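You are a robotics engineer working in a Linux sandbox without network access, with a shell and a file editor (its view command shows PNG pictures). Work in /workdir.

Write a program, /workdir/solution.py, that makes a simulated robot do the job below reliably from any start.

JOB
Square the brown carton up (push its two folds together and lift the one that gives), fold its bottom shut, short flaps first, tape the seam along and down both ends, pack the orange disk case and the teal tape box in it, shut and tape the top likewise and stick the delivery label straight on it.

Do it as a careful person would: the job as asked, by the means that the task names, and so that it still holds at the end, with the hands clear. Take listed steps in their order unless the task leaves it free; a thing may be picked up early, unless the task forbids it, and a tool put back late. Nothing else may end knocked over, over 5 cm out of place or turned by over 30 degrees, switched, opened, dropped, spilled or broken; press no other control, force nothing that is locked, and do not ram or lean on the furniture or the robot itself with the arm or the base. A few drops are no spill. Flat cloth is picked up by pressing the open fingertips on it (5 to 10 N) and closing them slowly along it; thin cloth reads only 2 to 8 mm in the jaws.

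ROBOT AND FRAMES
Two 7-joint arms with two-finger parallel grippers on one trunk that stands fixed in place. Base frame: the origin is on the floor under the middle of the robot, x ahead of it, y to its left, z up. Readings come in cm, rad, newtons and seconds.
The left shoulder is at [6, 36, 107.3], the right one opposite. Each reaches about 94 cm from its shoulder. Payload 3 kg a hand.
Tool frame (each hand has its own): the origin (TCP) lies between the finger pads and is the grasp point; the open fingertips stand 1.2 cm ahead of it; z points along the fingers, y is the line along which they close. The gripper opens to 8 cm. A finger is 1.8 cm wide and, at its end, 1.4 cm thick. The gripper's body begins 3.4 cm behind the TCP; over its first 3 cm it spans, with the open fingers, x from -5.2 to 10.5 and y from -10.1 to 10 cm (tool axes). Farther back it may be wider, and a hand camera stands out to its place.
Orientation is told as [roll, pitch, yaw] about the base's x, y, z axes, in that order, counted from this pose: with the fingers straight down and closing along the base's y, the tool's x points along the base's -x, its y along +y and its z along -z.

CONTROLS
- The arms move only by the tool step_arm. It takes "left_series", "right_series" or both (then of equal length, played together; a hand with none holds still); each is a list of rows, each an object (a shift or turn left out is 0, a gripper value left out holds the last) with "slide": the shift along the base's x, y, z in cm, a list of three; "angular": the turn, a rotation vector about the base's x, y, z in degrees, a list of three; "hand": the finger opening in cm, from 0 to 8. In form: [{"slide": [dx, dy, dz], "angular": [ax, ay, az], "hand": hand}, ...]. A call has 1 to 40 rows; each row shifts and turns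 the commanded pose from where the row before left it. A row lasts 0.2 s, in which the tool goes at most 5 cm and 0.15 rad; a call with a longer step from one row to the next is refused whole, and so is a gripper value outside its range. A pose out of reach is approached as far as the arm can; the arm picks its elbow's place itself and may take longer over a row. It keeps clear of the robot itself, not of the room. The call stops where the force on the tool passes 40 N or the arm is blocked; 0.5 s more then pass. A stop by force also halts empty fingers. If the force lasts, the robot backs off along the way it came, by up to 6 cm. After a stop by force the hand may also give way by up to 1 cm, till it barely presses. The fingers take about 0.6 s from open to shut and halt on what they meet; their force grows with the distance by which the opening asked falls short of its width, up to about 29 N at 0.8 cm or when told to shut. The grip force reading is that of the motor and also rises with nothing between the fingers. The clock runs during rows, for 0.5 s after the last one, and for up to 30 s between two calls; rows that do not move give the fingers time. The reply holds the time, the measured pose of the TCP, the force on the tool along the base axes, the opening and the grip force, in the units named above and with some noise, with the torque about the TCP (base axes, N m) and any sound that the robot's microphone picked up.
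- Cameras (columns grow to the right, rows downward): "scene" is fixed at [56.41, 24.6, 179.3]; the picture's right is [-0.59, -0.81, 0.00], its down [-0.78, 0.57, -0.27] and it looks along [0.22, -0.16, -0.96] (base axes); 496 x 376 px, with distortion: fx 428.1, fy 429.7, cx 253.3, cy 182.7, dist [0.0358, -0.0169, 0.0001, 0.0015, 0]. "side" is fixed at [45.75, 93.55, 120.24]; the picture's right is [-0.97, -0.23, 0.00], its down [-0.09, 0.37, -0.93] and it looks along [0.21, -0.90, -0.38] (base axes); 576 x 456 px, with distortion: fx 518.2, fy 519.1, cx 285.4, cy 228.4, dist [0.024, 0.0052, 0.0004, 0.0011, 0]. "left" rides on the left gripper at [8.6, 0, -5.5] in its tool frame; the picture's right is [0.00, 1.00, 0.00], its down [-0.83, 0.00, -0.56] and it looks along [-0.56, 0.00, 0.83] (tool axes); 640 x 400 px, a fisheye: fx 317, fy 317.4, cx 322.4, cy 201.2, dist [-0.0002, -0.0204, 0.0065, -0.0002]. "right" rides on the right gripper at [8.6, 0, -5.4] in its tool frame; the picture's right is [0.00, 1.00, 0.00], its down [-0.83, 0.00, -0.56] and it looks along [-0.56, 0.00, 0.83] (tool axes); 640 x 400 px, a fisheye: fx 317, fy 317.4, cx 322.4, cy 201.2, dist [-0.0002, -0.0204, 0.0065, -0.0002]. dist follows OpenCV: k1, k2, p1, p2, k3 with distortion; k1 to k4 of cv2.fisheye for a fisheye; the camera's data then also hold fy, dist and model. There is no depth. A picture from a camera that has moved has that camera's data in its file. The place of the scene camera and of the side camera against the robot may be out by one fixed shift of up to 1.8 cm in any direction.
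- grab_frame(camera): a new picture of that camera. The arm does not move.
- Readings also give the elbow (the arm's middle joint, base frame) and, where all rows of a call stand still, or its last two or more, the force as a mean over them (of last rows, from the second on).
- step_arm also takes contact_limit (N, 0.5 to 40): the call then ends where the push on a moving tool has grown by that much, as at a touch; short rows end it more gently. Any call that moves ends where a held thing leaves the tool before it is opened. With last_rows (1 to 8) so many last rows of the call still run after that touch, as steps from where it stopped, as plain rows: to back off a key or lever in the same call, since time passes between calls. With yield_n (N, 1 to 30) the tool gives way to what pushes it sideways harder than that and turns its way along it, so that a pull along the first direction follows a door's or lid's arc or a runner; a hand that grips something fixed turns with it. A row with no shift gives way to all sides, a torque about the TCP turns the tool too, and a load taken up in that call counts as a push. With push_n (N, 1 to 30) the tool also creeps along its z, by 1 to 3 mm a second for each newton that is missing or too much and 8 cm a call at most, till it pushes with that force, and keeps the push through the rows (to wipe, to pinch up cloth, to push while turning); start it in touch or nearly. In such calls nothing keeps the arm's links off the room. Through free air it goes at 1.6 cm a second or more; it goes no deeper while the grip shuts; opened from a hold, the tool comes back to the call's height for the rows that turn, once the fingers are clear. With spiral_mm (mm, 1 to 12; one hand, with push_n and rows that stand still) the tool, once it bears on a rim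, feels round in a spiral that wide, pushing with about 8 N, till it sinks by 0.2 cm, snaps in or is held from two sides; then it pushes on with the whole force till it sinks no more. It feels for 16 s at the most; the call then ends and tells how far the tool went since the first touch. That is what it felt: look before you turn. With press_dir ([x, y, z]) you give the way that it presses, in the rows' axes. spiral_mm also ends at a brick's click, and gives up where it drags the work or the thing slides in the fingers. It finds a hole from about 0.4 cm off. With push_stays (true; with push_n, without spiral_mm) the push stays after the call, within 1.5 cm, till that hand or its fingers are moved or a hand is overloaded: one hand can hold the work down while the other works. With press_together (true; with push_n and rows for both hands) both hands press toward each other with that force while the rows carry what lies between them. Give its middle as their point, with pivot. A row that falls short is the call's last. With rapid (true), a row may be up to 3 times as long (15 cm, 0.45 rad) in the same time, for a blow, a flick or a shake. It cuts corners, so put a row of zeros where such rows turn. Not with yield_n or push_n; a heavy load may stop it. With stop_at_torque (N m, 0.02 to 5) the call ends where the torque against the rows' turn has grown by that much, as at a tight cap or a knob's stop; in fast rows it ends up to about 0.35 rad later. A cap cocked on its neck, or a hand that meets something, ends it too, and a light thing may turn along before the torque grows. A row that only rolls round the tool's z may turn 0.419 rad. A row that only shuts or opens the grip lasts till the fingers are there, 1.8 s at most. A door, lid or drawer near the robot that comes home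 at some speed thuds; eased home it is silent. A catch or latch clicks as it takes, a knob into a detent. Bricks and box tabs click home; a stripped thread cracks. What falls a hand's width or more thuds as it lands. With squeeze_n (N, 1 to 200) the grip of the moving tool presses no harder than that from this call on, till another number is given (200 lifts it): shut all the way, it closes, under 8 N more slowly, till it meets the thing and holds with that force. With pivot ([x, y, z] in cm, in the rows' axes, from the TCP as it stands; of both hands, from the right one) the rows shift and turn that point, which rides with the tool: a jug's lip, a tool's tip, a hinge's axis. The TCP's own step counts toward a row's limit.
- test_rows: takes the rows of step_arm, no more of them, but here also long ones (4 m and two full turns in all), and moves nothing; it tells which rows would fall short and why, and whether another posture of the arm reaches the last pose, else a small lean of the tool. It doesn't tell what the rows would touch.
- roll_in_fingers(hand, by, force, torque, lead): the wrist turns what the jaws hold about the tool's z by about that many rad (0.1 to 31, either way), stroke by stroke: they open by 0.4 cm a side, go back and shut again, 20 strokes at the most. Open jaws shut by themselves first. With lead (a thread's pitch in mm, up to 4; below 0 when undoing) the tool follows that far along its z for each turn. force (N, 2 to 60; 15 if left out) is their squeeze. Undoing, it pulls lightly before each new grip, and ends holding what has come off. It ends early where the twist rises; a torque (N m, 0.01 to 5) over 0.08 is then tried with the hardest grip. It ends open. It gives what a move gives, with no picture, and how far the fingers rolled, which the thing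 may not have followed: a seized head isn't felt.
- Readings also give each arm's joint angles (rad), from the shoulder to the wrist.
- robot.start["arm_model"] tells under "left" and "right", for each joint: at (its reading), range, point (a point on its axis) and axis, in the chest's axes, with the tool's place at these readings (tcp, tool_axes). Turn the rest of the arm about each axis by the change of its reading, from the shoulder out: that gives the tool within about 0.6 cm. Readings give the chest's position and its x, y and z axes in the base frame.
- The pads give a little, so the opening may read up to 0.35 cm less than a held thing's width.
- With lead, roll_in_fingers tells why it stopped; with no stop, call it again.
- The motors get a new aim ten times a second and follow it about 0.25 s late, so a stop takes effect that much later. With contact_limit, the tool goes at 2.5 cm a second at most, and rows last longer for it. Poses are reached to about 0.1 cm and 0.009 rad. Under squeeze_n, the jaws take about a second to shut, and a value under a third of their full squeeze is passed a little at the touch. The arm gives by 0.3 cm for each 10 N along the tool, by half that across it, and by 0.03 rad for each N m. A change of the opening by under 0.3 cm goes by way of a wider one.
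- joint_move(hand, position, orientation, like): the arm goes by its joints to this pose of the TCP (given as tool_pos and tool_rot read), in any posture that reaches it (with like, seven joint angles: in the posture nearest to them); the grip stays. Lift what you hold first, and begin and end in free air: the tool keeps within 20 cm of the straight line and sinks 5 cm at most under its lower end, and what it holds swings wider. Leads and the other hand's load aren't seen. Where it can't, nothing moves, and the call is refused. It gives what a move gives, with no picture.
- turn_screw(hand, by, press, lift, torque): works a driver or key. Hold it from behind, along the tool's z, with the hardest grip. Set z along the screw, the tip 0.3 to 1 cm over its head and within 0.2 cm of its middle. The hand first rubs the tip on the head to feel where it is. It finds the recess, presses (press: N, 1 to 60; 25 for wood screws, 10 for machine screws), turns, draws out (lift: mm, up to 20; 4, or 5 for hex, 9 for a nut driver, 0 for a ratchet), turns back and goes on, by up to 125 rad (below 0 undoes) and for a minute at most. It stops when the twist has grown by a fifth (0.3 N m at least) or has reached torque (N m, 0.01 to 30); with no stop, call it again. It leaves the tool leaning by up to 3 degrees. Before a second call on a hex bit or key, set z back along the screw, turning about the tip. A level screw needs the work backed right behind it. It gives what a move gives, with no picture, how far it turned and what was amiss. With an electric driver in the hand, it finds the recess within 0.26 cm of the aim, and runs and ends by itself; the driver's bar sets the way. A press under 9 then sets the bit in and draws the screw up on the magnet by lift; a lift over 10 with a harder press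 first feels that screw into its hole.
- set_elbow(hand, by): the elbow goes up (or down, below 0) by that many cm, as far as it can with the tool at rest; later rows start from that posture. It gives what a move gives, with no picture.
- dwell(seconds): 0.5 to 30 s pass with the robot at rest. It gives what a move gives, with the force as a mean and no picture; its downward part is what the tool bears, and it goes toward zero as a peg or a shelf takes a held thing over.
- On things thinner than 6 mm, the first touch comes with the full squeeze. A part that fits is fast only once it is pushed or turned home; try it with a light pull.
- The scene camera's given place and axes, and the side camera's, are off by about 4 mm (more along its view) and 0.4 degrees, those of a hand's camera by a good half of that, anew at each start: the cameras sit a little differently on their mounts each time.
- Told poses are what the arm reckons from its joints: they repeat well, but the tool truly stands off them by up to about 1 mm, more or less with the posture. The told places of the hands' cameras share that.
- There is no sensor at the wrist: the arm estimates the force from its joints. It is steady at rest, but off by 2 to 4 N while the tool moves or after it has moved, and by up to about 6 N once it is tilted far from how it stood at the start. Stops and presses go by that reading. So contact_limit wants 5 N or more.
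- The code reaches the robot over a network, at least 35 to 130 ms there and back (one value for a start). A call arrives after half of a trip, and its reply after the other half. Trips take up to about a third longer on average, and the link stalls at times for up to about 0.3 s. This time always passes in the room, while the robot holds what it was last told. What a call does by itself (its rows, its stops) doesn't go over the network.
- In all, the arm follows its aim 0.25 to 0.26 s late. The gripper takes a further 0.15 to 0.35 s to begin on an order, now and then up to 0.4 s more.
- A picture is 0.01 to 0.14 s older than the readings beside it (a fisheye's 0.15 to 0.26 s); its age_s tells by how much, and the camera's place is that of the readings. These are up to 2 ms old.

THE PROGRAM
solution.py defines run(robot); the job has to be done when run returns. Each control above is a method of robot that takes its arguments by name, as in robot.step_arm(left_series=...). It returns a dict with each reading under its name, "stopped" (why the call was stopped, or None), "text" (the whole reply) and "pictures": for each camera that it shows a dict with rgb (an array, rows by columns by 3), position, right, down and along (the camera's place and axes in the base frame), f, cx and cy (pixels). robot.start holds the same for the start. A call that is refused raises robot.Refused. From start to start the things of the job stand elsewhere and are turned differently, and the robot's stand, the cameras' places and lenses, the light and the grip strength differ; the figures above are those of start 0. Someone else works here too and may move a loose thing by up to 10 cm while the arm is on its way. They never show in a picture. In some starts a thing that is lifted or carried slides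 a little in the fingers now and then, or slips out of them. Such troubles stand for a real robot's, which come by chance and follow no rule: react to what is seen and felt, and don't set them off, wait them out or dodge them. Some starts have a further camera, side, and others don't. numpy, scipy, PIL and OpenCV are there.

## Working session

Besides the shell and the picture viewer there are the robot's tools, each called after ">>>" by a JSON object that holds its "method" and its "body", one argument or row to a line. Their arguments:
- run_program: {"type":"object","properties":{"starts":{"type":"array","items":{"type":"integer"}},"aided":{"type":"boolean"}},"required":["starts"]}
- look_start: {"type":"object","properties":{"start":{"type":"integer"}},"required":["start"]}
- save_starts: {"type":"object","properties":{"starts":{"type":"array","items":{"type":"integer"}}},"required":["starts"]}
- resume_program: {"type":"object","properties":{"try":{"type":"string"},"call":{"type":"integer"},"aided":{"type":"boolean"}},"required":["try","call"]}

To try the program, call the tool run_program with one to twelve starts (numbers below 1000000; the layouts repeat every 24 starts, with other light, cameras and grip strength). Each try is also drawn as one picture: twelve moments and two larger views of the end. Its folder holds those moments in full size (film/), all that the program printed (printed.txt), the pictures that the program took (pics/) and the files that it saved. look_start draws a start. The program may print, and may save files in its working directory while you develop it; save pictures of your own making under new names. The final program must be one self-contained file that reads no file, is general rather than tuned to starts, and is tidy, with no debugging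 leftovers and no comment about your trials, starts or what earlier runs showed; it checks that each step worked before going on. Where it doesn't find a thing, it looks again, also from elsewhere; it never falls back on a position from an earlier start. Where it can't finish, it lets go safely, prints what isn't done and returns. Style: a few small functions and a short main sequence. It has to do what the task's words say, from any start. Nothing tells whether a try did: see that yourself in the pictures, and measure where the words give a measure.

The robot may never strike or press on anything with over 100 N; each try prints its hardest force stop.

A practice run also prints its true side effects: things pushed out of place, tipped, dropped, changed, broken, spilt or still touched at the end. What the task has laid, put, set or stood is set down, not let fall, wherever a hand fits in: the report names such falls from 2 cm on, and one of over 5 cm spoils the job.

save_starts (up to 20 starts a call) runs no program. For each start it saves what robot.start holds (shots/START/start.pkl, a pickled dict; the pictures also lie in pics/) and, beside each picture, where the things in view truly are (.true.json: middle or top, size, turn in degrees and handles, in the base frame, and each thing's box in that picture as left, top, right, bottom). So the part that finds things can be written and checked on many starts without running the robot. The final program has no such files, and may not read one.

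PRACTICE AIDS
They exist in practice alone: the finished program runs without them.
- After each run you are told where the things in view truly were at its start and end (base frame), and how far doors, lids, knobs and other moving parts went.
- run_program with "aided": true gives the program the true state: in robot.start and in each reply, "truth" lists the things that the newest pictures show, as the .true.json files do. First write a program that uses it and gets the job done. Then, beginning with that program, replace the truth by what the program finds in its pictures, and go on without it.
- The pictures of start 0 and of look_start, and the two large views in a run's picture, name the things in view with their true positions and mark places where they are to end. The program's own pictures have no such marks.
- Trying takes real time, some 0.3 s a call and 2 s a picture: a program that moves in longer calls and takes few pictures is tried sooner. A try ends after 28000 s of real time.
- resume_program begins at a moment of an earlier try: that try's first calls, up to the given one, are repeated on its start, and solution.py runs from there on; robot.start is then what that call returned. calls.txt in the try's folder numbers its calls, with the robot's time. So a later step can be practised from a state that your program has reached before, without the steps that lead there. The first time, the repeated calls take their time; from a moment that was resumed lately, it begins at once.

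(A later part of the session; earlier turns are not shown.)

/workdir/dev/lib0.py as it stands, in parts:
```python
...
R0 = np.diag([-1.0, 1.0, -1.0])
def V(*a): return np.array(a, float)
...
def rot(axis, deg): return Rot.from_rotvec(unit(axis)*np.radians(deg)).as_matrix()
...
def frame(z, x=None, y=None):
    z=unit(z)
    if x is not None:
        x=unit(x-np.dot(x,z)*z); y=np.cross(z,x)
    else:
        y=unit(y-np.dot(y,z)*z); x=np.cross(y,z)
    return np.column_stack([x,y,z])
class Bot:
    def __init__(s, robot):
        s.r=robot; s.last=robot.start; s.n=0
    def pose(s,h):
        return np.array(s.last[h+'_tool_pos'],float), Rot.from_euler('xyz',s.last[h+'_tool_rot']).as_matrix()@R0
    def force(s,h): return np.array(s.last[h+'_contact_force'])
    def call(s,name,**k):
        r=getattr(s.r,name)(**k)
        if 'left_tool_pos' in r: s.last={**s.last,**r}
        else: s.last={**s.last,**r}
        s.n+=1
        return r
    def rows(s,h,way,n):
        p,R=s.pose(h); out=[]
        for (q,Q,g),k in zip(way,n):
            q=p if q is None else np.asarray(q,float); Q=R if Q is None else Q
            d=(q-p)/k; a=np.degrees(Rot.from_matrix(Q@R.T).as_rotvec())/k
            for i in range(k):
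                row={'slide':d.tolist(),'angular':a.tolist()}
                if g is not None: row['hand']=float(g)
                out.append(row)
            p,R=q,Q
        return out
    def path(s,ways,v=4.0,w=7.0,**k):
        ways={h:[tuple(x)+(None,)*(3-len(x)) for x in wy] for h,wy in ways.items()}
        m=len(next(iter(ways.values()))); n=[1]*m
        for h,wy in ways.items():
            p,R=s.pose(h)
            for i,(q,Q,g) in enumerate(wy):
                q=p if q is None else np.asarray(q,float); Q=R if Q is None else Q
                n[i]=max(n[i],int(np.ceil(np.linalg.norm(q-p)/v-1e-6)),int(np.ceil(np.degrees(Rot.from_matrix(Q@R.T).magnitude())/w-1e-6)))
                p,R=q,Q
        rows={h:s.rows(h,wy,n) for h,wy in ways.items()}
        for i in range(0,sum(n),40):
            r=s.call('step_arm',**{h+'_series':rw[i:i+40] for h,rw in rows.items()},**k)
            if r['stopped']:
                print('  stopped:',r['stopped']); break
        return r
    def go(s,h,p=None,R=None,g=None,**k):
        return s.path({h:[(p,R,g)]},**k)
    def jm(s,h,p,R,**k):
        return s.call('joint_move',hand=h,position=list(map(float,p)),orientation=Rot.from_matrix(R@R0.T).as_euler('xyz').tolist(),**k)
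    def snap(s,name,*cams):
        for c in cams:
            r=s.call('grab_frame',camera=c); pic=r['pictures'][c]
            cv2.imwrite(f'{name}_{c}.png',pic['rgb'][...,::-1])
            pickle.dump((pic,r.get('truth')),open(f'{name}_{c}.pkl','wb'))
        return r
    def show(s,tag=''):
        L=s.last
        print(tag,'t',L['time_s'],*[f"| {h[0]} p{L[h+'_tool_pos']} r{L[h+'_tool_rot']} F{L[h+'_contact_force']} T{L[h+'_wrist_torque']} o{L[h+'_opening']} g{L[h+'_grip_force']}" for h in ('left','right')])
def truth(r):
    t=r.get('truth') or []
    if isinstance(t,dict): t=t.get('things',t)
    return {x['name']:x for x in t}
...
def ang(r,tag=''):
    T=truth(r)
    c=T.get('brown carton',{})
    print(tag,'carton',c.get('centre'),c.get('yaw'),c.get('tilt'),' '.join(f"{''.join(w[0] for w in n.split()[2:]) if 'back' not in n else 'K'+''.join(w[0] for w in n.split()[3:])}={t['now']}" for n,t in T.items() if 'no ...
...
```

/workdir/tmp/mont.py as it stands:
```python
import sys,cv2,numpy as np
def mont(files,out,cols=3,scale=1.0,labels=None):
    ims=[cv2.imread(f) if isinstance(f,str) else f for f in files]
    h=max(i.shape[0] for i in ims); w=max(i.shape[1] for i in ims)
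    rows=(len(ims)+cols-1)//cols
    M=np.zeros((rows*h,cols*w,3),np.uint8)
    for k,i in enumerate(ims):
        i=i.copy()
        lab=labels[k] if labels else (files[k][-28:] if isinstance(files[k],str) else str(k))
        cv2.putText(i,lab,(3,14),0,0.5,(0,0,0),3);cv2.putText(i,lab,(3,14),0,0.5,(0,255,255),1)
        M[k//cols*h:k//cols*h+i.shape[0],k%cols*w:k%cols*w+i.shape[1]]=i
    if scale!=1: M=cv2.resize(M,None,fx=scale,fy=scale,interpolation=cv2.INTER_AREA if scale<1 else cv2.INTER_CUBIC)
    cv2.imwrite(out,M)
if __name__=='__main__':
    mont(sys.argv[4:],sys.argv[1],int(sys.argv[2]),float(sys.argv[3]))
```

>>> {"method": "resume_program", "body": {
  "try": "runs/005_start14",
  "call": 1,
  "aided": true
}}

```text
start 14: the program ran to its end; ended at 34 s after 18 calls; force stops 1, the hardest at 52 N; side effects: none; picture: runs/006_start14/film.png
truly, at the start (base frame, cm): brown carton middle [70.3, -3.3, 75.2], turned -100.0 degrees; orange disk case middle [57.4, 18.0, 76.7], turned -9.0 degrees; brown carton inside top [66.2, -2.5, 82.8], turned -100.0 degrees; teal tape box middle [70.2, 26.7, 76.2], turned 119.0 degrees; delivery label middle [89.5, 17.5, 82.5], turned -90.0 degrees; brown carton back bottom flap middle [59.2, -16.5, 76.1], turned to 0.0 degrees (shut 90.0, open 0.0); brown carton right bottom flap middle [59.0, -19.5, 75.4], turned to -0.0 degrees (shut 90.0, open 0.0); brown carton back wall middle [67.7, -18.0, 76.1], turned to 178.0 degrees (shut 90.0, open 0.0); brown carton right wall middle [67.1, -21.0, 75.4], turned to 2.0 degrees (shut 90.0, open 0.0); brown carton front bottom flap middle [61.8, -1.8, 75.2], turned to 0.0 degrees (shut 90.0, open 0.0); brown carton left bottom flap middle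 [62.7, 1.1, 75.8], turned to 0.0 degrees (shut 90.0, open 0.0); label feeder middle [92.1, 17.5, 78.7], turned -90.0 degrees; brown carton left wall middle [70.9, -0.3, 75.8], turned to 2.0 degrees (shut 90.0, open 0.0); brown carton back top flap middle [76.2, -19.6, 76.1], turned to 0.0 degrees (shut 90.0, open 0.0); brown carton right top flap middle [75.2, -22.5, 75.4], turned to -0.0 degrees (shut 90.0, open 0.0); brown carton left top flap middle [79.0, -1.8, 75.8], turned to 0.0 degrees (shut 90.0, open 0.0)
truly, at the end (base frame, cm): brown carton middle [72.3, 9.3, 75.2], turned -100.0 degrees; orange disk case middle [57.4, 18.0, 76.7], turned -9.0 degrees; brown carton inside top [68.1, 10.0, 82.8], turned -100.0 degrees; teal tape box middle [70.2, 26.7, 76.2], turned 119.0 degrees; delivery label middle [89.9, 17.7, 82.5], turned -95.0 degrees; brown carton left wall middle [72.8, 12.3, 75.8], turned to 2.0 degrees (shut 90.0, open 0.0); brown carton left top flap middle [80.9, 10.9, 75.8], turned to 0.0 degrees (shut 90.0, open 0.0); brown carton left bottom flap middle [64.7, 13.7, 75.8], turned to -0.1 degrees (shut 90.0, open 0.0); brown carton front top flap middle [80.8, 7.9, 75.2], turned to 0.2 degrees (shut 90.0, open 0.0); brown carton front bottom flap middle [63.8, 10.8, 75.2], turned to 0.3 degrees (shut 90.0, open 0.0); label feeder middle [92.1, 17.5, 78.7], turned -90.0 degrees; red tape gun middle [75.4, -38.6, 77.9], turned 2.0 degrees; brown carton right wall middle [69.2, -8.4, 75.4], turned to 2.0 degrees (shut 90.0, open 0.0); brown carton right top flap middle [77.4, -9.8, 75.4], turned to -0.0 degrees (shut 90.0, open 0.0); brown carton right bottom flap middle [61.1, -7.0, 75.4], turned to -0.0 degrees (shut 90.0, open 0.0);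 brown carton back wall middle [69.7, -5.5, 76.1], turned to 178.0 degrees (shut 90.0, open 0.0)
truly, parts that move: brown carton back bottom flap turns from 90 (shut) to 0 (open) degrees: 0 at the start, 0 to 0.4 on the way, 0.4 at the end; brown carton right bottom flap turns from 90 (shut) to 0 (open) degrees: -0 at the start, -0.3 to -0 on the way, -0 at the end; brown carton back wall turns from 90 (shut) to 0 (open) degrees: 178 at the start, 177.9 to 178 on the way, 178 at the end; brown carton right wall turns from 90 (shut) to 0 (open) degrees: 2 at the start, 2 to 2.1 on the way, 2 at the end; brown carton front bottom flap turns from 90 (shut) to 0 (open) degrees: 0 at the start, 0 to 0.3 on the way, 0.3 at the end; brown carton left bottom flap turns from 90 (shut) to 0 (open) degrees: 0 at the start, -0.1 to 0 on the way, -0.1 at the end; brown carton left wall turns from 90 (shut) to 0 (open) degrees: 2 at the start, 2 to 2.1 on the way, 2 at the end; brown carton back top flap turns from 90 (shut) to 0 (open) degrees: 0 at the start, 0 to 0.4 on the way, 0.4 at the end
 p[72.36, 8.37, 76.48] r[0.0, -0.347, -1.744] F[-1.5, -0.7, 0.4] T[0.08, -0.19, 0.15] o5.0 g0.1 | r p[65.74, -29.15, 76.44] r[0.007, -0.176, -1.747] F[1.1, 0.7, -0.9] T[-0.07, 0.03, -0.14] o5.0 g0.0
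10 t 11.9 | l p[72.41, 8.3, 76.54] r[0.0, -0.344, -1.743] F[-0.2, 5.2, 0.5] T[0.18, -0.24, 0.1] o5.0 g0.0 | r p[65.81, -29.07, 78.56] r[0.0, -0.176, -1.745] F[-0.6, -4.8, -0.5] T[-0.17, 0.03, -0.1] o5.0 g0.2
 carton [70.4, -3.3, 75.8] -100.0 3 rw=2.0 lw=2.0 Kw=178.0 rbf=-0.0 rtf=-0.0 lbf=0.0 ltf=0.0 Kbf=0.0 Ktf=0.0 fbf=0.0 ftf=0.0
22 t 13.9 | l p[72.42, 8.42, 76.53] r[0.002, -0.338, -1.743] F[0.8, 13.7, 0.2] T[0.35, -0.27, -0.18] o5.0 g0.2 | r p[65.86, -28.55, 81.6] r[-0.002, -0.174, -1.745] F[-4.0, -15.1, 1.4] T[0.09, -0.02, -0.04] o5.0 g0.3
 carton [70.4, -3.0, 76.7] -100.0 8 rw=2.1 lw=2.1 Kw=177.9 rbf=-0.0 rtf=-0.0 lbf=0.0 ltf=0.0 Kbf=0.0 Ktf=0.0 fbf=0.0 ftf=0.0
50 t 17.1 | l p[72.75, 8.55, 77.44] r[0.004, -0.352, -1.749] F[2.4, 22.1, 15.7] T[0.41, -0.07, -0.08] o5.0 g0.2 | r p[66.72, -24.54, 87.74] r[-0.002, -0.182, -1.75] F[-6.5, -31.3, 8.7] T[-0.02, -0.02, 0.15] o5.0 g0.1
 carton [71.2, -0.2, 78.5] -100.0 18 lw=2.1 rw=2.0 lbf=0.0 ltf=-0.1 Kw=178.0 rbf=-0.0 rtf=-0.0 fbf=0.0 ftf=0.3 Kbf=-0.0 Ktf=0.0
  stopped: stopped in row 2 (right hand): the force on the tool passed its limit at 52 N (the readings are from after the stop); the commanded pose is now the measured one
90 t 18.3 | l p[72.74, 8.44, 77.3] r[0.002, -0.351, -1.749] F[-1.4, -1.6, -0.1] T[0.17, -0.08, 0.05] o5.0 g0.0 | r p[66.82, -24.24, 87.85] r[-0.002, -0.185, -1.745] F[1.3, 1.2, -0.8] T[-0.06, 0.17, -0.09] o5.0 g0.1
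 carton [71.2, 0.0, 75.2] -100.0 0 lw=2.0 ltf=0.0 lbf=-0.1 ftf=0.2 fbf=0.3 rw=2.0 Kw=178.0 rbf=-0.3 rtf=0.0 Kbf=0.4 Ktf=0.4
115 t 23.1 | l p[73.41, 13.4, 77.21] r[0.006, -0.352, -1.747] F[-2.3, -5.9, 12.9] T[0.16, -0.1, 0.14] o5.0 g0.1 | r p[69.47, -8.13, 89.75] r[0.0, -0.175, -1.751] F[-0.1, 0.8, -0.4] T[0.09, -0.13, 0.03] o5.0 g0.1
 carton [71.7, 4.4, 75.2] -100.0 0 lw=2.0 ltf=0.0 lbf=-0.1 ftf=0.2 fbf=0.3 Kw=178.0 rw=2.0 Kbf=0.4 Ktf=0.4 rbf=-0.1 rtf=-0.0
off t 28.0 | l p[74.2, 20.13, 95.85] r[-0.004, -0.351, -1.744] F[-2.2, -1.3, 0.0] T[0.18, -0.14, -0.02] o5.0 g0.0 | r p[66.02, -27.79, 98.88] r[-0.002, -0.175, -1.751] F[-1.0, 0.9, 0.5] T[0.12, 0.1, -0.01] o5.0 g0.1
 carton [72.3, 9.3, 75.2] -100.0 0 lw=2.0 ltf=0.0 lbf=-0.1 ftf=0.2 fbf=0.3 rw=2.0 rtf=-0.0 rbf=-0.0 Kw=178.0
 carton [72.3, 9.3, 75.2] -100.0 0 lw=2.0 ltf=0.0 lbf=-0.1 ftf=0.2 fbf=0.3 rw=2.0 rtf=-0.0 rbf=-0.0 Kw=178.0
```

```bash
cd /workdir; D=$(ls -d runs/* | tail -1); head -c 2500 $D/printed.txt; python3 tmp/mont.py tmp/a.png 3 1.0 $D/s*_side.png
```

```text
touch t 5.7 | l p[72.25, 8.01, 76.48] r[0.001, -0.346, -1.744] F[-1.1, 0.3, 1.9] T[0.09, -0.07, 0.11] o5.0 g0.1 | r p[65.67, -29.51, 76.44] r[-0.002, -0.176, -1.746] F[-0.2, 0.1, -0.2] T[-0.02, -0.02, 0.0] o5.0 g0.2
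  stopped: stopped in row 10 (right hand): the force on the tool changed by as much as was asked; the commanded pose now lies on the row's line, as far along as the tool got
touch t 8.3 | l p[72.36, 8.36, 76.48] r[0.0, -0.347, -1.744] F[-1.3, 0.1, 0.6] T[0.11, -0.2, 0.18] o5.0 g0.1 | r p[65.75, -29.15, 76.44] r[-0.002, -0.175, -1.744] F[0.2, 0.2, -1.2] T[0.04, -0.03, -0.13] o5.0 g0.2
gap -0.06035048818054322
dw t 9.5 | l p[72.36, 8.37, 76.48] r[0.0, -0.347, -1.744] F[-1.3, -0.7, 0.3] T[0.05, -0.2, 0.11] o5.0 g0.0 | r p[65.74, -29.14, 76.44] r[0.007, -0.175, -1.745] F[1.3, 0.4, -0.8] T[0.03, 0.16, -0.12] o5.0 g0.0
still t 10.6 | l p[72.36, 8.37, 76.48] r[0.0, -0.347, -1.744] F[-1.5, -0.7, 0.4] T[0.08, -0.19, 0.15] o5.0 g0.1 | r p[65.74, -29.15, 76.44] r[0.007, -0.176, -1.747] F[1.1, 0.7, -0.9] T[-0.07, 0.03, -0.14] o5.0 g0.0
10 t 11.9 | l p[72.41, 8.3, 76.54] r[0.0, -0.344, -1.743] F[-0.2, 5.2, 0.5] T[0.18, -0.24, 0.1] o5.0 g0.0 | r p[65.81, -29.07, 78.56] r[0.0, -0.176, -1.745] F[-0.6, -4.8, -0.5] T[-0.17, 0.03, -0.1] o5.0 g0.2
 carton [70.4, -3.3, 75.8] -100.0 3 rw=2.0 lw=2.0 Kw=178.0 rbf=-0.0 rtf=-0.0 lbf=0.0 ltf=0.0 Kbf=0.0 Ktf=0.0 fbf=0.0 ftf=0.0
22 t 13.9 | l p[72.42, 8.42, 76.53] r[0.002, -0.338, -1.743] F[0.8, 13.7, 0.2] T[0.35, -0.27, -0.18] o5.0 g0.2 | r p[65.86, -28.55, 81.6] r[-0.002, -0.174, -1.745] F[-4.0, -15.1, 1.4] T[0.09, -0.02, -0.04] o5.0 g0.3
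 carton [70.4, -3.0, 76.7] -100.0 8 rw=2.1 lw=2.1 Kw=177.9 rbf=-0.0 rtf=-0.0 lbf=0.0 ltf=0.0 Kbf=0.0 Ktf=0.0 fbf=0.0 ftf=0.0
50 t 17.1 | l p[72.75, 8.55, 77.44] r[0.004, -0.352, -1.749] F[2.4, 22.1, 15.7] T[0.41, -0.07, -0.08] o5.0 g0.2 | r p[66.72, -24.54, 87.74] r[-0.002, -0.182, -1.75] F[-6.5, -31.3, 8.7] T[-0.02, -0.02, 0.15] o5.0 g0.1
 carton [71.2, -0.2, 78.5] -100.0 18 lw=2.1 rw=2.0 lbf=0.0 ltf=-0.1 Kw=178.0 rbf=-0.0 rtf=-0.0 fbf=0.0 ftf=0.3 Kbf=-0.0 Ktf=0.0
  stopped: stopped in row 2 (right hand): the force on the tool passed its limit at 52 N (the readings are from after the stop); the commanded pose is now the measured one
90 t 18.3 | l p[72.74, 8.44, 77.3] r[0.002, -0.351, -1.749] F[-1.4, -1.6, -0.1] T[0.17, -0.08, 0.05] o5.0 g0.0 | r p[66.82, -24.24, 87.85] r[-0.002, -0.185, -1.745] F[1.3, 1.2, -0.8] T[-0.06, 0.17, -0.09] o5.0 g0.1
 carton [71.2, 0.0, 75.2] -100.0 0 lw=2.0 
```

View /workdir/tmp/a.png

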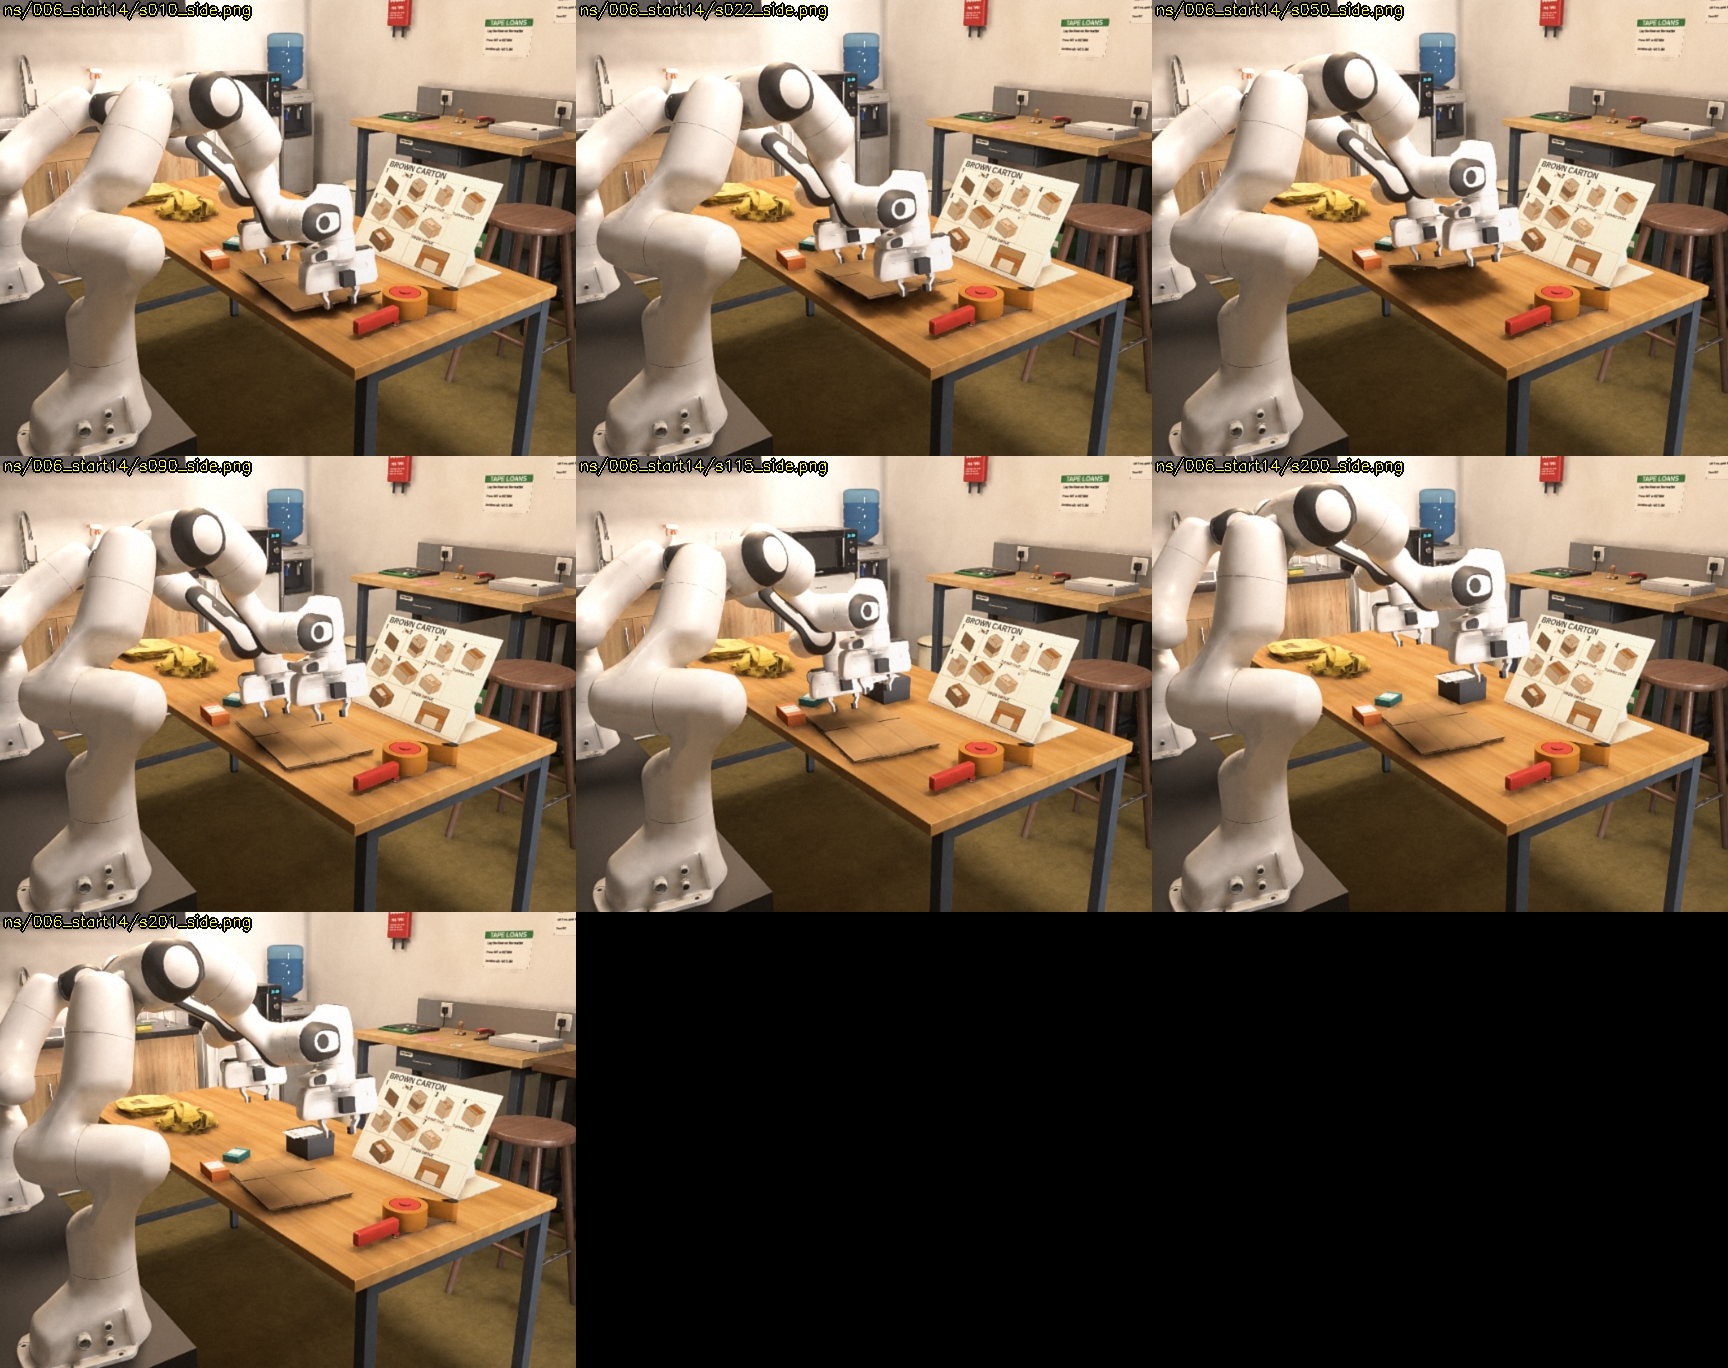

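```bash
cd /workdir; python3 - <<'E'
s=open('dev/lib0.py').read()
s=s.replace("s.r=robot; s.last=robot.start; s.n=0","s.r=robot; s.last=robot.start; s.n=0; s.cmd={h:s.pose(h) for h in ('left','right')}")
s=s.replace("        p,R=s.pose(h); out=[]","        p,R=s.cmd[h]; out=[]")
s=s.replace("            p,R=s.pose(h)\n            for i,","            p,R=s.cmd[h]\n            for i,")
s=s.replace("""            if r['stopped']:
                print('  stopped:',r['stopped']); break
""","""            for h,rw in rows.items():
                p,R=s.cmd[h]
                for row in rw[i:i+40]:
                    p=p+row['slide']; R=Rot.from_rotvec(np.radians(row['angular'])).as_matrix()@R
                s.cmd[h]=(p,R); q,Q=s.pose(h)
                if r['stopped'] or k.get('push_n') or np.linalg.norm(p-q)>1.2 or Rot.from_matrix(Q@R.T).magnitude()>0.09:
                    if not r['stopped'] and not k.get('push_n'): print('  short',h,np.round(p-q,2),round(Rot.from_matrix(Q@R.T).magnitude(),2),r['text'][:200] if 'time_s' not in r['text'][:7] else '')
                    s.cmd[h]=(q,Q)
            if r['stopped']:
                if 'as much as was asked' not in r['stopped']: print('  stopped:',r['stopped'][:150])
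                break
""")
s=s.replace("        return s.call('joint_move',hand=h,position=list(map(float,p)),orientation=Rot.from_matrix(R@R0.T).as_euler('xyz').tolist(),**k)","        r=s.call('joint_move',hand=h,position=list(map(float,p)),orientation=Rot.from_matrix(R@R0.T).as_euler('xyz').tolist(),**k); s.cmd[h]=s.pose(h); return r")
s=s.replace("""f"| {h[0]} p{L[h+'_tool_pos']} r{L[h+'_tool_rot']} F{L[h+'_contact_force']} T{L[h+'_wrist_torque']} o{L[h+'_opening']} g{L[h+'_grip_force']}" for""","""f"| {h[0]} p{L[h+'_tool_pos']} F{L[h+'_contact_force']} o{L[h+'_opening']}".replace(', ',' ') for""")
open('dev/lib0.py','w').write(s)
E
cat > dev/e3.py <<'E'
def run(robot):
    b=Bot(robot); c={'centre':[70.3,-3.3],'yaw':-100}
    yaw=c['yaw']; u=rot(Z,yaw)@X; w=np.cross(Z,u)
    A=V(*c['centre'][:2],75)-10.5*u
    Rb=frame(-Z,x=-u)
    # shove it 3 cm left
    pl,Rl=b.cmd['left']; pr,Rr=b.cmd['right']
    b.path({'left':[(pl-3*u,Rl)],'right':[(pr-4.27*u-0.5*Z,Rr)]},v=0.7); A=A-3*u
    ang(b.snap('s0','side'))
    RL=rot(w,-11)@Rb; RR=rot(w,15)@Rb
    def left(gap,h): return A-u*gap+Z*h-RL@V(-0.9,0,1.2)
    def right(gap,h): return A+u*(36+gap)+Z*h-RR@V(0.9,0,1.2)
    b.path({'left':[(left(1,1.2),RL)],'right':[(right(1,1.2),RR)]},v=1)
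    b.go('left',left(1,-0.5),RL,v=0.1,contact_limit=6); b.show('ltab'); print((b.pose('left')[0]+RL@V(-0.9,0,1.2))[2])
    zl=b.pose('left')[0][2]-left(0,0)[2]
    b.go('right',right(1,-0.5),RR,v=0.1,contact_limit=6); b.show('rtab'); print((b.pose('right')[0]+RR@V(0.9,0,1.2))[2])
    zr=b.pose('right')[0][2]-right(0,0)[2]-0.466
    for hl,hr in [(0.03,0.87),(0.03,0.7),(0.03,1.0)]:
        b.path({'left':[(left(0.5,zl+hl),RL),(left(0,zl+hl),RL)],'right':[(right(0.5,zr+hr),RR),(right(0.0,zr+hr),RR)]},v=0.5)
        for g in (0.2,0.4,0.6,0.8,1.0,1.2,1.4):
            b.go('right',right(-g,zr+hr),RR,v=0.1); b.show(f'{hr} {g}')
            if abs(b.force('right')@u)>27: break
        r=b.snap(f's1_{hr}','side'); ang(r)
        g0=g
        for t in (6,10,16):
            t=np.radians(t)
            b.go('right',right(-g0-15*(1-np.cos(t)),zr+hr+15*np.sin(t)-0.52),RR,v=0.3); b.show('lift')
        r=b.snap(f's2_{hr}','side'); ang(r)
        if truth(r)['brown carton left wall']['now']>5: break
        b.go('right',right(-g0+0.3,zr+hr),RR,v=0.6)
E
cat dev/lib0.py dev/e3.py > solution.py
```

```text
(no output)
```

>>> {"method": "resume_program", "body": {
  "try": "runs/005_start14",
  "call": 1,
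  "aided": true
}}

```text
start 14: the program ran to its end; ended at 28 s after 18 calls; force stops 0; side effects: delivery is still touched; delivery right is still touched; delivery back is still touched; delivery left is still touched; picture: runs/007_start14/film.png
truly, at the start (base frame, cm): brown carton middle [70.3, -3.3, 75.2], turned -100.0 degrees; orange disk case middle [57.4, 18.0, 76.7], turned -9.0 degrees; brown carton inside top [66.2, -2.5, 82.8], turned -100.0 degrees; teal tape box middle [70.2, 26.7, 76.2], turned 119.0 degrees; delivery label middle [89.5, 17.5, 82.5], turned -90.0 degrees; brown carton back bottom flap middle [59.2, -16.5, 76.1], turned to 0.0 degrees (shut 90.0, open 0.0); brown carton right bottom flap middle [59.0, -19.5, 75.4], turned to -0.0 degrees (shut 90.0, open 0.0); brown carton back wall middle [67.7, -18.0, 76.1], turned to 178.0 degrees (shut 90.0, open 0.0); brown carton right wall middle [67.1, -21.0, 75.4], turned to 2.0 degrees (shut 90.0, open 0.0); brown carton front bottom flap middle [61.8, -1.8, 75.2], turned to 0.0 degrees (shut 90.0, open 0.0); brown carton left bottom flap middle [62.7, 1.1, 75.8], turned to 0.0 degrees (shut 90.0, open 0.0); label feeder middle [92.1, 17.5, 78.7], turned -90.0 degrees; brown carton left wall middle [70.9, -0.3, 75.8], turned to 2.0 degrees (shut 90.0, open 0.0); brown carton back top flap middle [76.2, -19.6, 76.1], turned to 0.0 degrees (shut 90.0, open 0.0); brown carton right top flap middle [75.2, -22.5, 75.4], turned to -0.0 degrees (shut 90.0, open 0.0); brown carton left top flap middle [79.0, -1.8, 75.8], turned to 0.0 degrees (shut 90.0, open 0.0)
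truly, at the end (base frame, cm): brown carton middle [71.1, 0.4, 75.2], turned -100.0 degrees; orange disk case middle [57.4, 18.0, 76.7], turned -9.0 degrees; brown carton inside top [67.0, 1.1, 82.8], turned -100.0 degrees; teal tape box middle [70.2, 26.7, 76.2], turned 119.0 degrees; delivery label middle [89.5, 17.5, 82.5], turned -90.0 degrees; brown carton left wall middle [71.7, 3.7, 77.6], turned to 15.9 degrees (shut 90.0, open 0.0); brown carton right wall middle [68.1, -17.1, 77.2], turned to 15.9 degrees (shut 90.0, open 0.0); brown carton back wall middle [68.7, -13.8, 79.7], turned to 164.1 degrees (shut 90.0, open 0.0); brown carton left bottom flap middle [63.6, 5.1, 77.6], turned to 0.0 degrees (shut 90.0, open 0.0); brown carton left top flap middle [79.8, 2.3, 77.6], turned to 0.0 degrees (shut 90.0, open 0.0); brown carton right bottom flap middle [60.0, -15.7, 77.2], turned to -0.0 degrees (shut 90.0, open 0.0); brown carton right top flap middle [76.2, -18.5, 77.2], turned to -0.0 degrees (shut 90.0, open 0.0); brown carton back bottom flap middle [60.1, -12.3, 79.7], turned to 0.0 degrees (shut 90.0, open 0.0); brown carton front bottom flap middle [62.6, 1.9, 75.2], turned to 0.0 degrees (shut 90.0, open 0.0); brown carton front top flap middle [79.6, -1.1, 75.2], turned to 0.0 degrees (shut 90.0, open 0.0); brown carton back top flap middle [77.2, -15.3, 79.7], turned to 0.0 degrees (shut 90.0, open 0.0)
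truly, parts that move: brown carton back bottom flap turns from 90 (shut) to 0 (open) degrees: 0 at the start, 0 to 0 on the way, 0 at the end; brown carton right bottom flap turns from 90 (shut) to 0 (open) degrees: -0 at the start, -0 to -0 on the way, -0 at the end; brown carton back wall turns from 90 (shut) to 0 (open) degrees: 178 at the start, 164.1 to 178 on the way, 164.1 at the end; brown carton right wall turns from 90 (shut) to 0 (open) degrees: 2 at the start, 2 to 15.9 on the way, 15.9 at the end; brown carton front bottom flap turns from 90 (shut) to 0 (open) degrees: 0 at the start, 0 to 0 on the way, 0 at the end; brown carton left bottom flap turns from 90 (shut) to 0 (open) degrees: 0 at the start, 0 to 0 on the way, 0 at the end; brown carton left wall turns from 90 (shut) to 0 (open) degrees: 2 at the start, 2 to 15.9 on the way, 15.9 at the end; brown carton back top flap turns from 90 (shut) to 0 (open) degrees: 0 at the start, 0 to 0 on the way, 0 at the end
 carton [70.8, -0.2, 75.3] -100.0 1 rw=2.0 lw=2.0 Kw=178.0 rtf=-0.0 rbf=-0.0 lbf=0.0 ltf=0.0 Ktf=0.0 Kbf=0.0 fbf=0.0 ftf=0.0
ltab t 11.4 | l p[72.91 12.22 76.41] F[-2.9 -0.6 1.1] o5.0 | r p[66.01 -27.55 76.97] F[0.4 1.5 -1.0] o5.0
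75.40377547570169
rtab t 13.8 | l p[72.92 12.22 76.41] F[-3.4 -0.3 1.2] o5.0 | r p[66.05 -27.55 76.47] F[-0.3 1.4 0.9] o5.0
75.54382614904539
0.87 0.2 t 16.1 | l p[72.85 11.13 76.42] F[-1.7 0.8 1.0] o5.0 | r p[66.21 -26.5 76.91] F[0.0 0.1 -0.1] o5.0
0.87 0.4 t 17.2 | l p[72.86 11.2 76.42] F[-1.6 3.0 0.7] o5.0 | r p[66.24 -26.4 76.89] F[-0.6 -2.6 -0.5] o5.0
0.87 0.6 t 18.2 | l p[72.92 11.36 76.43] F[-1.5 5.3 0.7] o5.0 | r p[66.28 -26.24 76.88] F[-0.6 -4.7 -0.2] o5.0
0.87 0.8 t 19.3 | l p[72.95 11.43 76.44] F[-0.7 6.6 0.2] o5.0 | r p[66.37 -26.15 76.89] F[-0.3 -6.8 0.4] o5.0
0.87 1.0 t 20.3 | l p[72.99 11.52 76.42] F[-0.5 7.9 0.1] o5.0 | r p[66.37 -26.02 76.91] F[-0.9 -9.3 0.2] o5.0
0.87 1.2 t 21.4 | l p[73.01 11.63 76.43] F[-0.2 9.3 0.1] o5.0 | r p[66.35 -25.91 76.9] F[-1.4 -10.5 -0.2] o5.0
0.87 1.4 t 22.4 | l p[73.04 11.73 76.43] F[0.2 11.3 -0.1] o5.0 | r p[66.44 -25.81 76.91] F[-1.9 -12.1 -0.5] o5.0
 carton [71.1, 0.4, 75.2] -100.0 0 lw=2.0 rw=2.0 Kw=178.0 lbf=0.0 rbf=-0.0 ltf=0.0 rtf=-0.0 Kbf=0.0 fbf=0.0 ftf=0.0 Ktf=0.0
lift t 24.1 | l p[73.04 11.74 76.43] F[0.3 11.2 -0.3] o5.0 | r p[66.39 -25.73 77.89] F[-1.9 -12.5 -1.5] o5.0
lift t 25.5 | l p[73.04 11.76 76.43] F[0.5 11.5 0.1] o5.0 | r p[66.46 -25.59 78.98] F[-4.1 -12.5 -1.1] o5.0
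lift t 27.3 | l p[73.07 11.82 76.44] F[1.3 11.7 -0.4] o5.0 | r p[66.54 -25.21 80.47] F[-4.2 -13.2 0.9] o5.0
 carton [71.1, 0.4, 75.2] -100.0 0 lw=15.9 rw=15.9 Kw=164.1 lbf=0.0 ltf=0.0 rbf=-0.0 rtf=-0.0 Kbf=0.0 fbf=0.0 ftf=0.0 Ktf=0.0
```

```bash
cd /workdir; D=$(ls -d runs/* | tail -1); head -c -1900 $D/printed.txt
```

```text
(no output)
```

```bash
cd /workdir; cat > dev/e4.py <<'E'
def run(robot):
    b=Bot(robot)
    u=rot(Z,-100)@X; w=np.cross(Z,u)
    A=V(71.1,0.4,75)-10.5*u
    Rb=frame(-Z,x=-u)
    # command = measured + deflection
    b.cmd['left']=(b.cmd['left'][0]+0.62*u,b.cmd['left'][1]); b.cmd['right']=(b.cmd['right'][0]-0.68*u,b.cmd['right'][1])
    def left(th,gap=0):
        RL=rot(w,-np.interp(th,[16,50],[11,20]))@Rb
        t=np.radians(th); cot=1/np.tan(t)
        off=min(0,6.5*cot-2.2,10.7*cot-0.7)
        return A+u*(off-gap)-RL@V(-0.9,0,1.2)+Z*np.interp(th,[16,50],[0.43,0.75]),RL
    def right(th,gap=0):
        RR=rot(w,np.interp(th,[45,100],[15,-5]))@Rb
        t=np.radians(th)
        P=A+u*(21+15*np.cos(t)+gap)+Z*(0.42+15*np.sin(t))
        return P-RR@V(0.9,0,1.2),RR
    for seq in [(20,26,30),(35,40,45,50),(55,60,65,70),(75,80,85,90),(95,100,105,110,115,120)]:
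        b.path({'left':[left(t,-0.15) for t in seq],'right':[right(t,-0.15) for t in seq]},v=1.0); b.show(str(seq[-1]))
        ang(b.snap(f's{seq[-1]:03d}','side'))
    for seq in [(110,100),(90,80),(70,60)]:
        b.path({'left':[left(120,0) for t in seq],'right':[right(t,0.0) for t in seq]},v=1.0); b.show(str(seq[-1]))
        ang(b.snap(f's2{seq[-1]:03d}','side'))
    b.path({'left':[(left(120,2)[0]+Z*3,None),(left(115,6)[0]+Z*20,None)],'right':[right(50,3),(right(50,6)[0]+Z*10,None)]},v=2); b.show('off')
    ang(b.snap('s300','side'))
    b.call('dwell',seconds=5)
    ang(b.snap('s301','side'))
E
cat dev/lib0.py dev/e4.py > solution.py
```

```text
(no output)
```

>>> {"method": "resume_program", "body": {
  "try": "runs/007_start14",
  "call": 18,
  "aided": true
}}

```text
start 14: the program ran to its end; ended at 56 s after 20 calls; force stops 0; side effects: none; picture: runs/008_start14/film.png
truly, at the start (base frame, cm): brown carton middle [70.3, -3.3, 75.2], turned -100.0 degrees; orange disk case middle [57.4, 18.0, 76.7], turned -9.0 degrees; brown carton inside top [66.2, -2.5, 82.8], turned -100.0 degrees; teal tape box middle [70.2, 26.7, 76.2], turned 119.0 degrees; delivery label middle [89.5, 17.5, 82.5], turned -90.0 degrees; brown carton back bottom flap middle [59.2, -16.5, 76.1], turned to 0.0 degrees (shut 90.0, open 0.0); brown carton right bottom flap middle [59.0, -19.5, 75.4], turned to -0.0 degrees (shut 90.0, open 0.0); brown carton back wall middle [67.7, -18.0, 76.1], turned to 178.0 degrees (shut 90.0, open 0.0); brown carton right wall middle [67.1, -21.0, 75.4], turned to 2.0 degrees (shut 90.0, open 0.0); brown carton front bottom flap middle [61.8, -1.8, 75.2], turned to 0.0 degrees (shut 90.0, open 0.0); brown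 carton left bottom flap middle [62.7, 1.1, 75.8], turned to 0.0 degrees (shut 90.0, open 0.0); label feeder middle [92.1, 17.5, 78.7], turned -90.0 degrees; brown carton left wall middle [70.9, -0.3, 75.8], turned to 2.0 degrees (shut 90.0, open 0.0); brown carton back top flap middle [76.2, -19.6, 76.1], turned to 0.0 degrees (shut 90.0, open 0.0); brown carton right top flap middle [75.2, -22.5, 75.4], turned to -0.0 degrees (shut 90.0, open 0.0); brown carton left top flap middle [79.0, -1.8, 75.8], turned to 0.0 degrees (shut 90.0, open 0.0)
truly, at the end (base frame, cm): brown carton middle [71.1, 0.5, 75.2], turned -100.0 degrees; orange disk case middle [57.4, 18.0, 76.7], turned -9.0 degrees; brown carton inside top [67.0, 1.2, 82.8], turned -100.0 degrees; teal tape box middle [70.2, 26.7, 76.2], turned 119.0 degrees; delivery label middle [89.5, 17.5, 82.5], turned -90.0 degrees; brown carton right wall middle [68.6, -13.6, 81.8], turned to 60.7 degrees (shut 90.0, open 0.0); brown carton left wall middle [72.3, 7.4, 82.0], turned to 60.7 degrees (shut 90.0, open 0.0); brown carton back wall middle [69.8, -6.7, 88.6], turned to 119.3 degrees (shut 90.0, open 0.0); brown carton right bottom flap middle [60.5, -12.2, 81.8], turned to -0.0 degrees (shut 90.0, open 0.0); brown carton right top flap middle [76.7, -15.0, 81.8], turned to -0.0 degrees (shut 90.0, open 0.0); brown carton left bottom flap middle [64.2, 8.8, 82.0], turned to 0.0 degrees (shut 90.0, open 0.0); brown carton left top flap middle [80.5, 6.0, 82.0], turned to 0.0 degrees (shut 90.0, open 0.0); brown carton back bottom flap middle [61.3, -5.2, 88.6], turned to 0.0 degrees (shut 90.0, open 0.0); brown carton back top flap middle [78.3, -8.2, 88.6], turned to 0.0 degrees (shut 90.0, open 0.0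); label feeder middle [92.1, 17.5, 78.7], turned -90.0 degrees; red tape gun middle [75.4, -38.6, 77.9], turned 2.0 degrees
truly, parts that move: brown carton back bottom flap turns from 90 (shut) to 0 (open) degrees: 0 at the start, 0 to 0 on the way, 0 at the end; brown carton right bottom flap turns from 90 (shut) to 0 (open) degrees: -0 at the start, -0 to -0 on the way, -0 at the end; brown carton back wall turns from 90 (shut) to 0 (open) degrees: 178 at the start, 56.6 to 178 on the way, 119.3 at the end; brown carton right wall turns from 90 (shut) to 0 (open) degrees: 2 at the start, 2 to 123.4 on the way, 60.7 at the end; brown carton front bottom flap turns from 90 (shut) to 0 (open) degrees: 0 at the start, 0 to 0.1 on the way, 0.1 at the end; brown carton left bottom flap turns from 90 (shut) to 0 (open) degrees: 0 at the start, 0 to 0 on the way, 0 at the end; brown carton left wall turns from 90 (shut) to 0 (open) degrees: 2 at the start, 2 to 123.4 on the way, 60.7 at the end; brown carton back top flap turns from 90 (shut) to 0 (open) degrees: 0 at the start, 0 to 0 on the way, 0 at the end
30 t 29.3 | l p[73.01 11.91 76.44] F[-0.5 4.6 0.2] o5.0 | r p[66.66 -24.02 83.84] F[-2.6 -5.9 1.0] o5.0
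 carton [71.1, 0.4, 75.4] -100.0 0 lw=28.5 rw=28.5 lbf=0.0 Kw=151.5 ltf=0.0 rbf=-0.0 rtf=-0.0 Kbf=0.0 fbf=0.0 Ktf=0.0 ftf=0.0
50 t 31.7 | l p[73.04 11.94 76.49] F[-0.7 3.3 -1.2] o5.0 | r p[67.37 -20.61 87.91] F[-0.9 -4.8 1.0] o5.0
 carton [71.0, 0.3, 75.3] -100.0 1 lw=50.9 rw=50.9 lbf=0.0 ltf=0.0 Kw=129.1 rbf=-0.0 rtf=-0.0 Kbf=0.0 Ktf=0.0 fbf=0.1 ftf=0.2
70 t 34.1 | l p[73.01 11.89 76.49] F[-0.8 3.2 -1.4] o5.0 | r p[68.14 -15.93 90.73] F[-1.0 -3.2 1.6] o5.0
 carton [71.0, 0.1, 75.4] -100.0 1 lw=72.1 rw=72.1 lbf=0.0 ltf=0.0 Kw=107.9 rbf=-0.0 rtf=-0.0 Kbf=0.0 Ktf=0.0 fbf=0.1 ftf=0.2
90 t 36.7 | l p[73.42 14.02 76.7] F[-5.2 4.2 3.1] o5.0 | r p[69.04 -10.8 91.69] F[0.9 -2.8 1.8] o5.0
 carton [71.0, -0.1, 75.2] -100.0 0 lw=91.8 rw=91.8 lbf=0.0 ltf=0.0 Kw=88.2 rbf=-0.0 rtf=-0.0 Kbf=0.0 Ktf=0.0 fbf=0.1 ftf=0.2
120 t 39.9 | l p[74.17 18.51 76.55] F[-1.1 0.5 0.3] o5.0 | r p[70.36 -3.22 89.83] F[-0.4 -1.2 3.4] o5.0
 carton [71.1, 0.5, 75.8] -100.0 3 lw=123.4 rw=123.4 lbf=0.0 Kw=56.6 ltf=0.0 rbf=-0.0 rtf=-0.0 Kbf=0.0 Ktf=0.0 fbf=0.0 ftf=0.3
100 t 42.1 | l p[74.2 18.6 76.6] F[-0.5 -0.4 1.8] o5.0 | r p[69.45 -8.16 91.54] F[-0.9 2.2 1.4] o5.0
 carton [71.1, 0.5, 75.2] -100.0 0 rw=99.5 lw=99.5 Kw=80.5 rbf=-0.0 lbf=0.0 rtf=-0.0 ltf=0.0 Kbf=0.0 Ktf=0.0 fbf=0.0
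80 t 44.9 | l p[74.19 18.54 76.59] F[-0.8 -0.3 1.3] o5.0 | r p[68.46 -13.52 91.3] F[1.6 0.9 0.8] o5.0
 carton [71.1, 0.5, 75.2] -100.0 0 rw=78.9 lw=78.9 Kw=101.1 rbf=-0.0 rtf=-0.0 lbf=0.0 ltf=0.0 Kbf=0.0 Ktf=0.0 fbf=0.1
60 t 46.9 | l p[74.2 18.55 76.6] F[-1.1 -0.3 1.2] o5.0 | r p[67.6 -18.42 89.42] F[-1.1 0.1 0.5] o5.0
 carton [71.1, 0.5, 75.2] -100.0 0 rw=60.7 Kw=119.3 rbf=-0.0 rtf=-0.0 lw=60.7 Kbf=0.0 Ktf=0.0 lbf=0.0 ltf=0.0 fbf=0.1
off t 50.1 | l p[75.04 23.3 96.61] F[0.1 0.5 -1.1] o5.0 | r p[66.19 -26.57 97.83] F[0.4 -0.1 -1.5] o5.0
 carton [71.1, 0.5, 75.2] -100.0 0 rw=60.7 lw=60.7 Kw=119.3 rbf=-0.0 rtf=-0.0 lbf=0.0 ltf=0.0 Kbf=0.0 Ktf=0.0
 carton [71.1, 0.5, 75.2] -100.0 0 rw=60.7 lw=60.7 Kw=119.3 rbf=-0.0 rtf=-0.0 lbf=0.0 ltf=0.0 Kbf=0.0 Ktf=0.0
```

```bash
cd /workdir; D=$(ls -d runs/* | tail -1); head -c -1900 $D/printed.txt;python3 tmp/mont.py tmp/a.png 4 0.8 $D/s*_side.png
```

```text
30 t 29.3 | l p[73.01 11.91 76.44] F[-0.5 4.6 0.2] o5.0 | r p[66.66 -24.02 83.84] F[-2.6 -5.9 1.0] o5.0
 carton [71.1, 0.4, 75.4] -100.0 0 lw=28.5 rw=28.5 lbf=0.0 Kw=151.5 ltf=0.0 rbf=-0.0 rtf=-0.0 Kbf=0.0 fbf=0.0 Ktf=0.0 ftf=0.0
5
```

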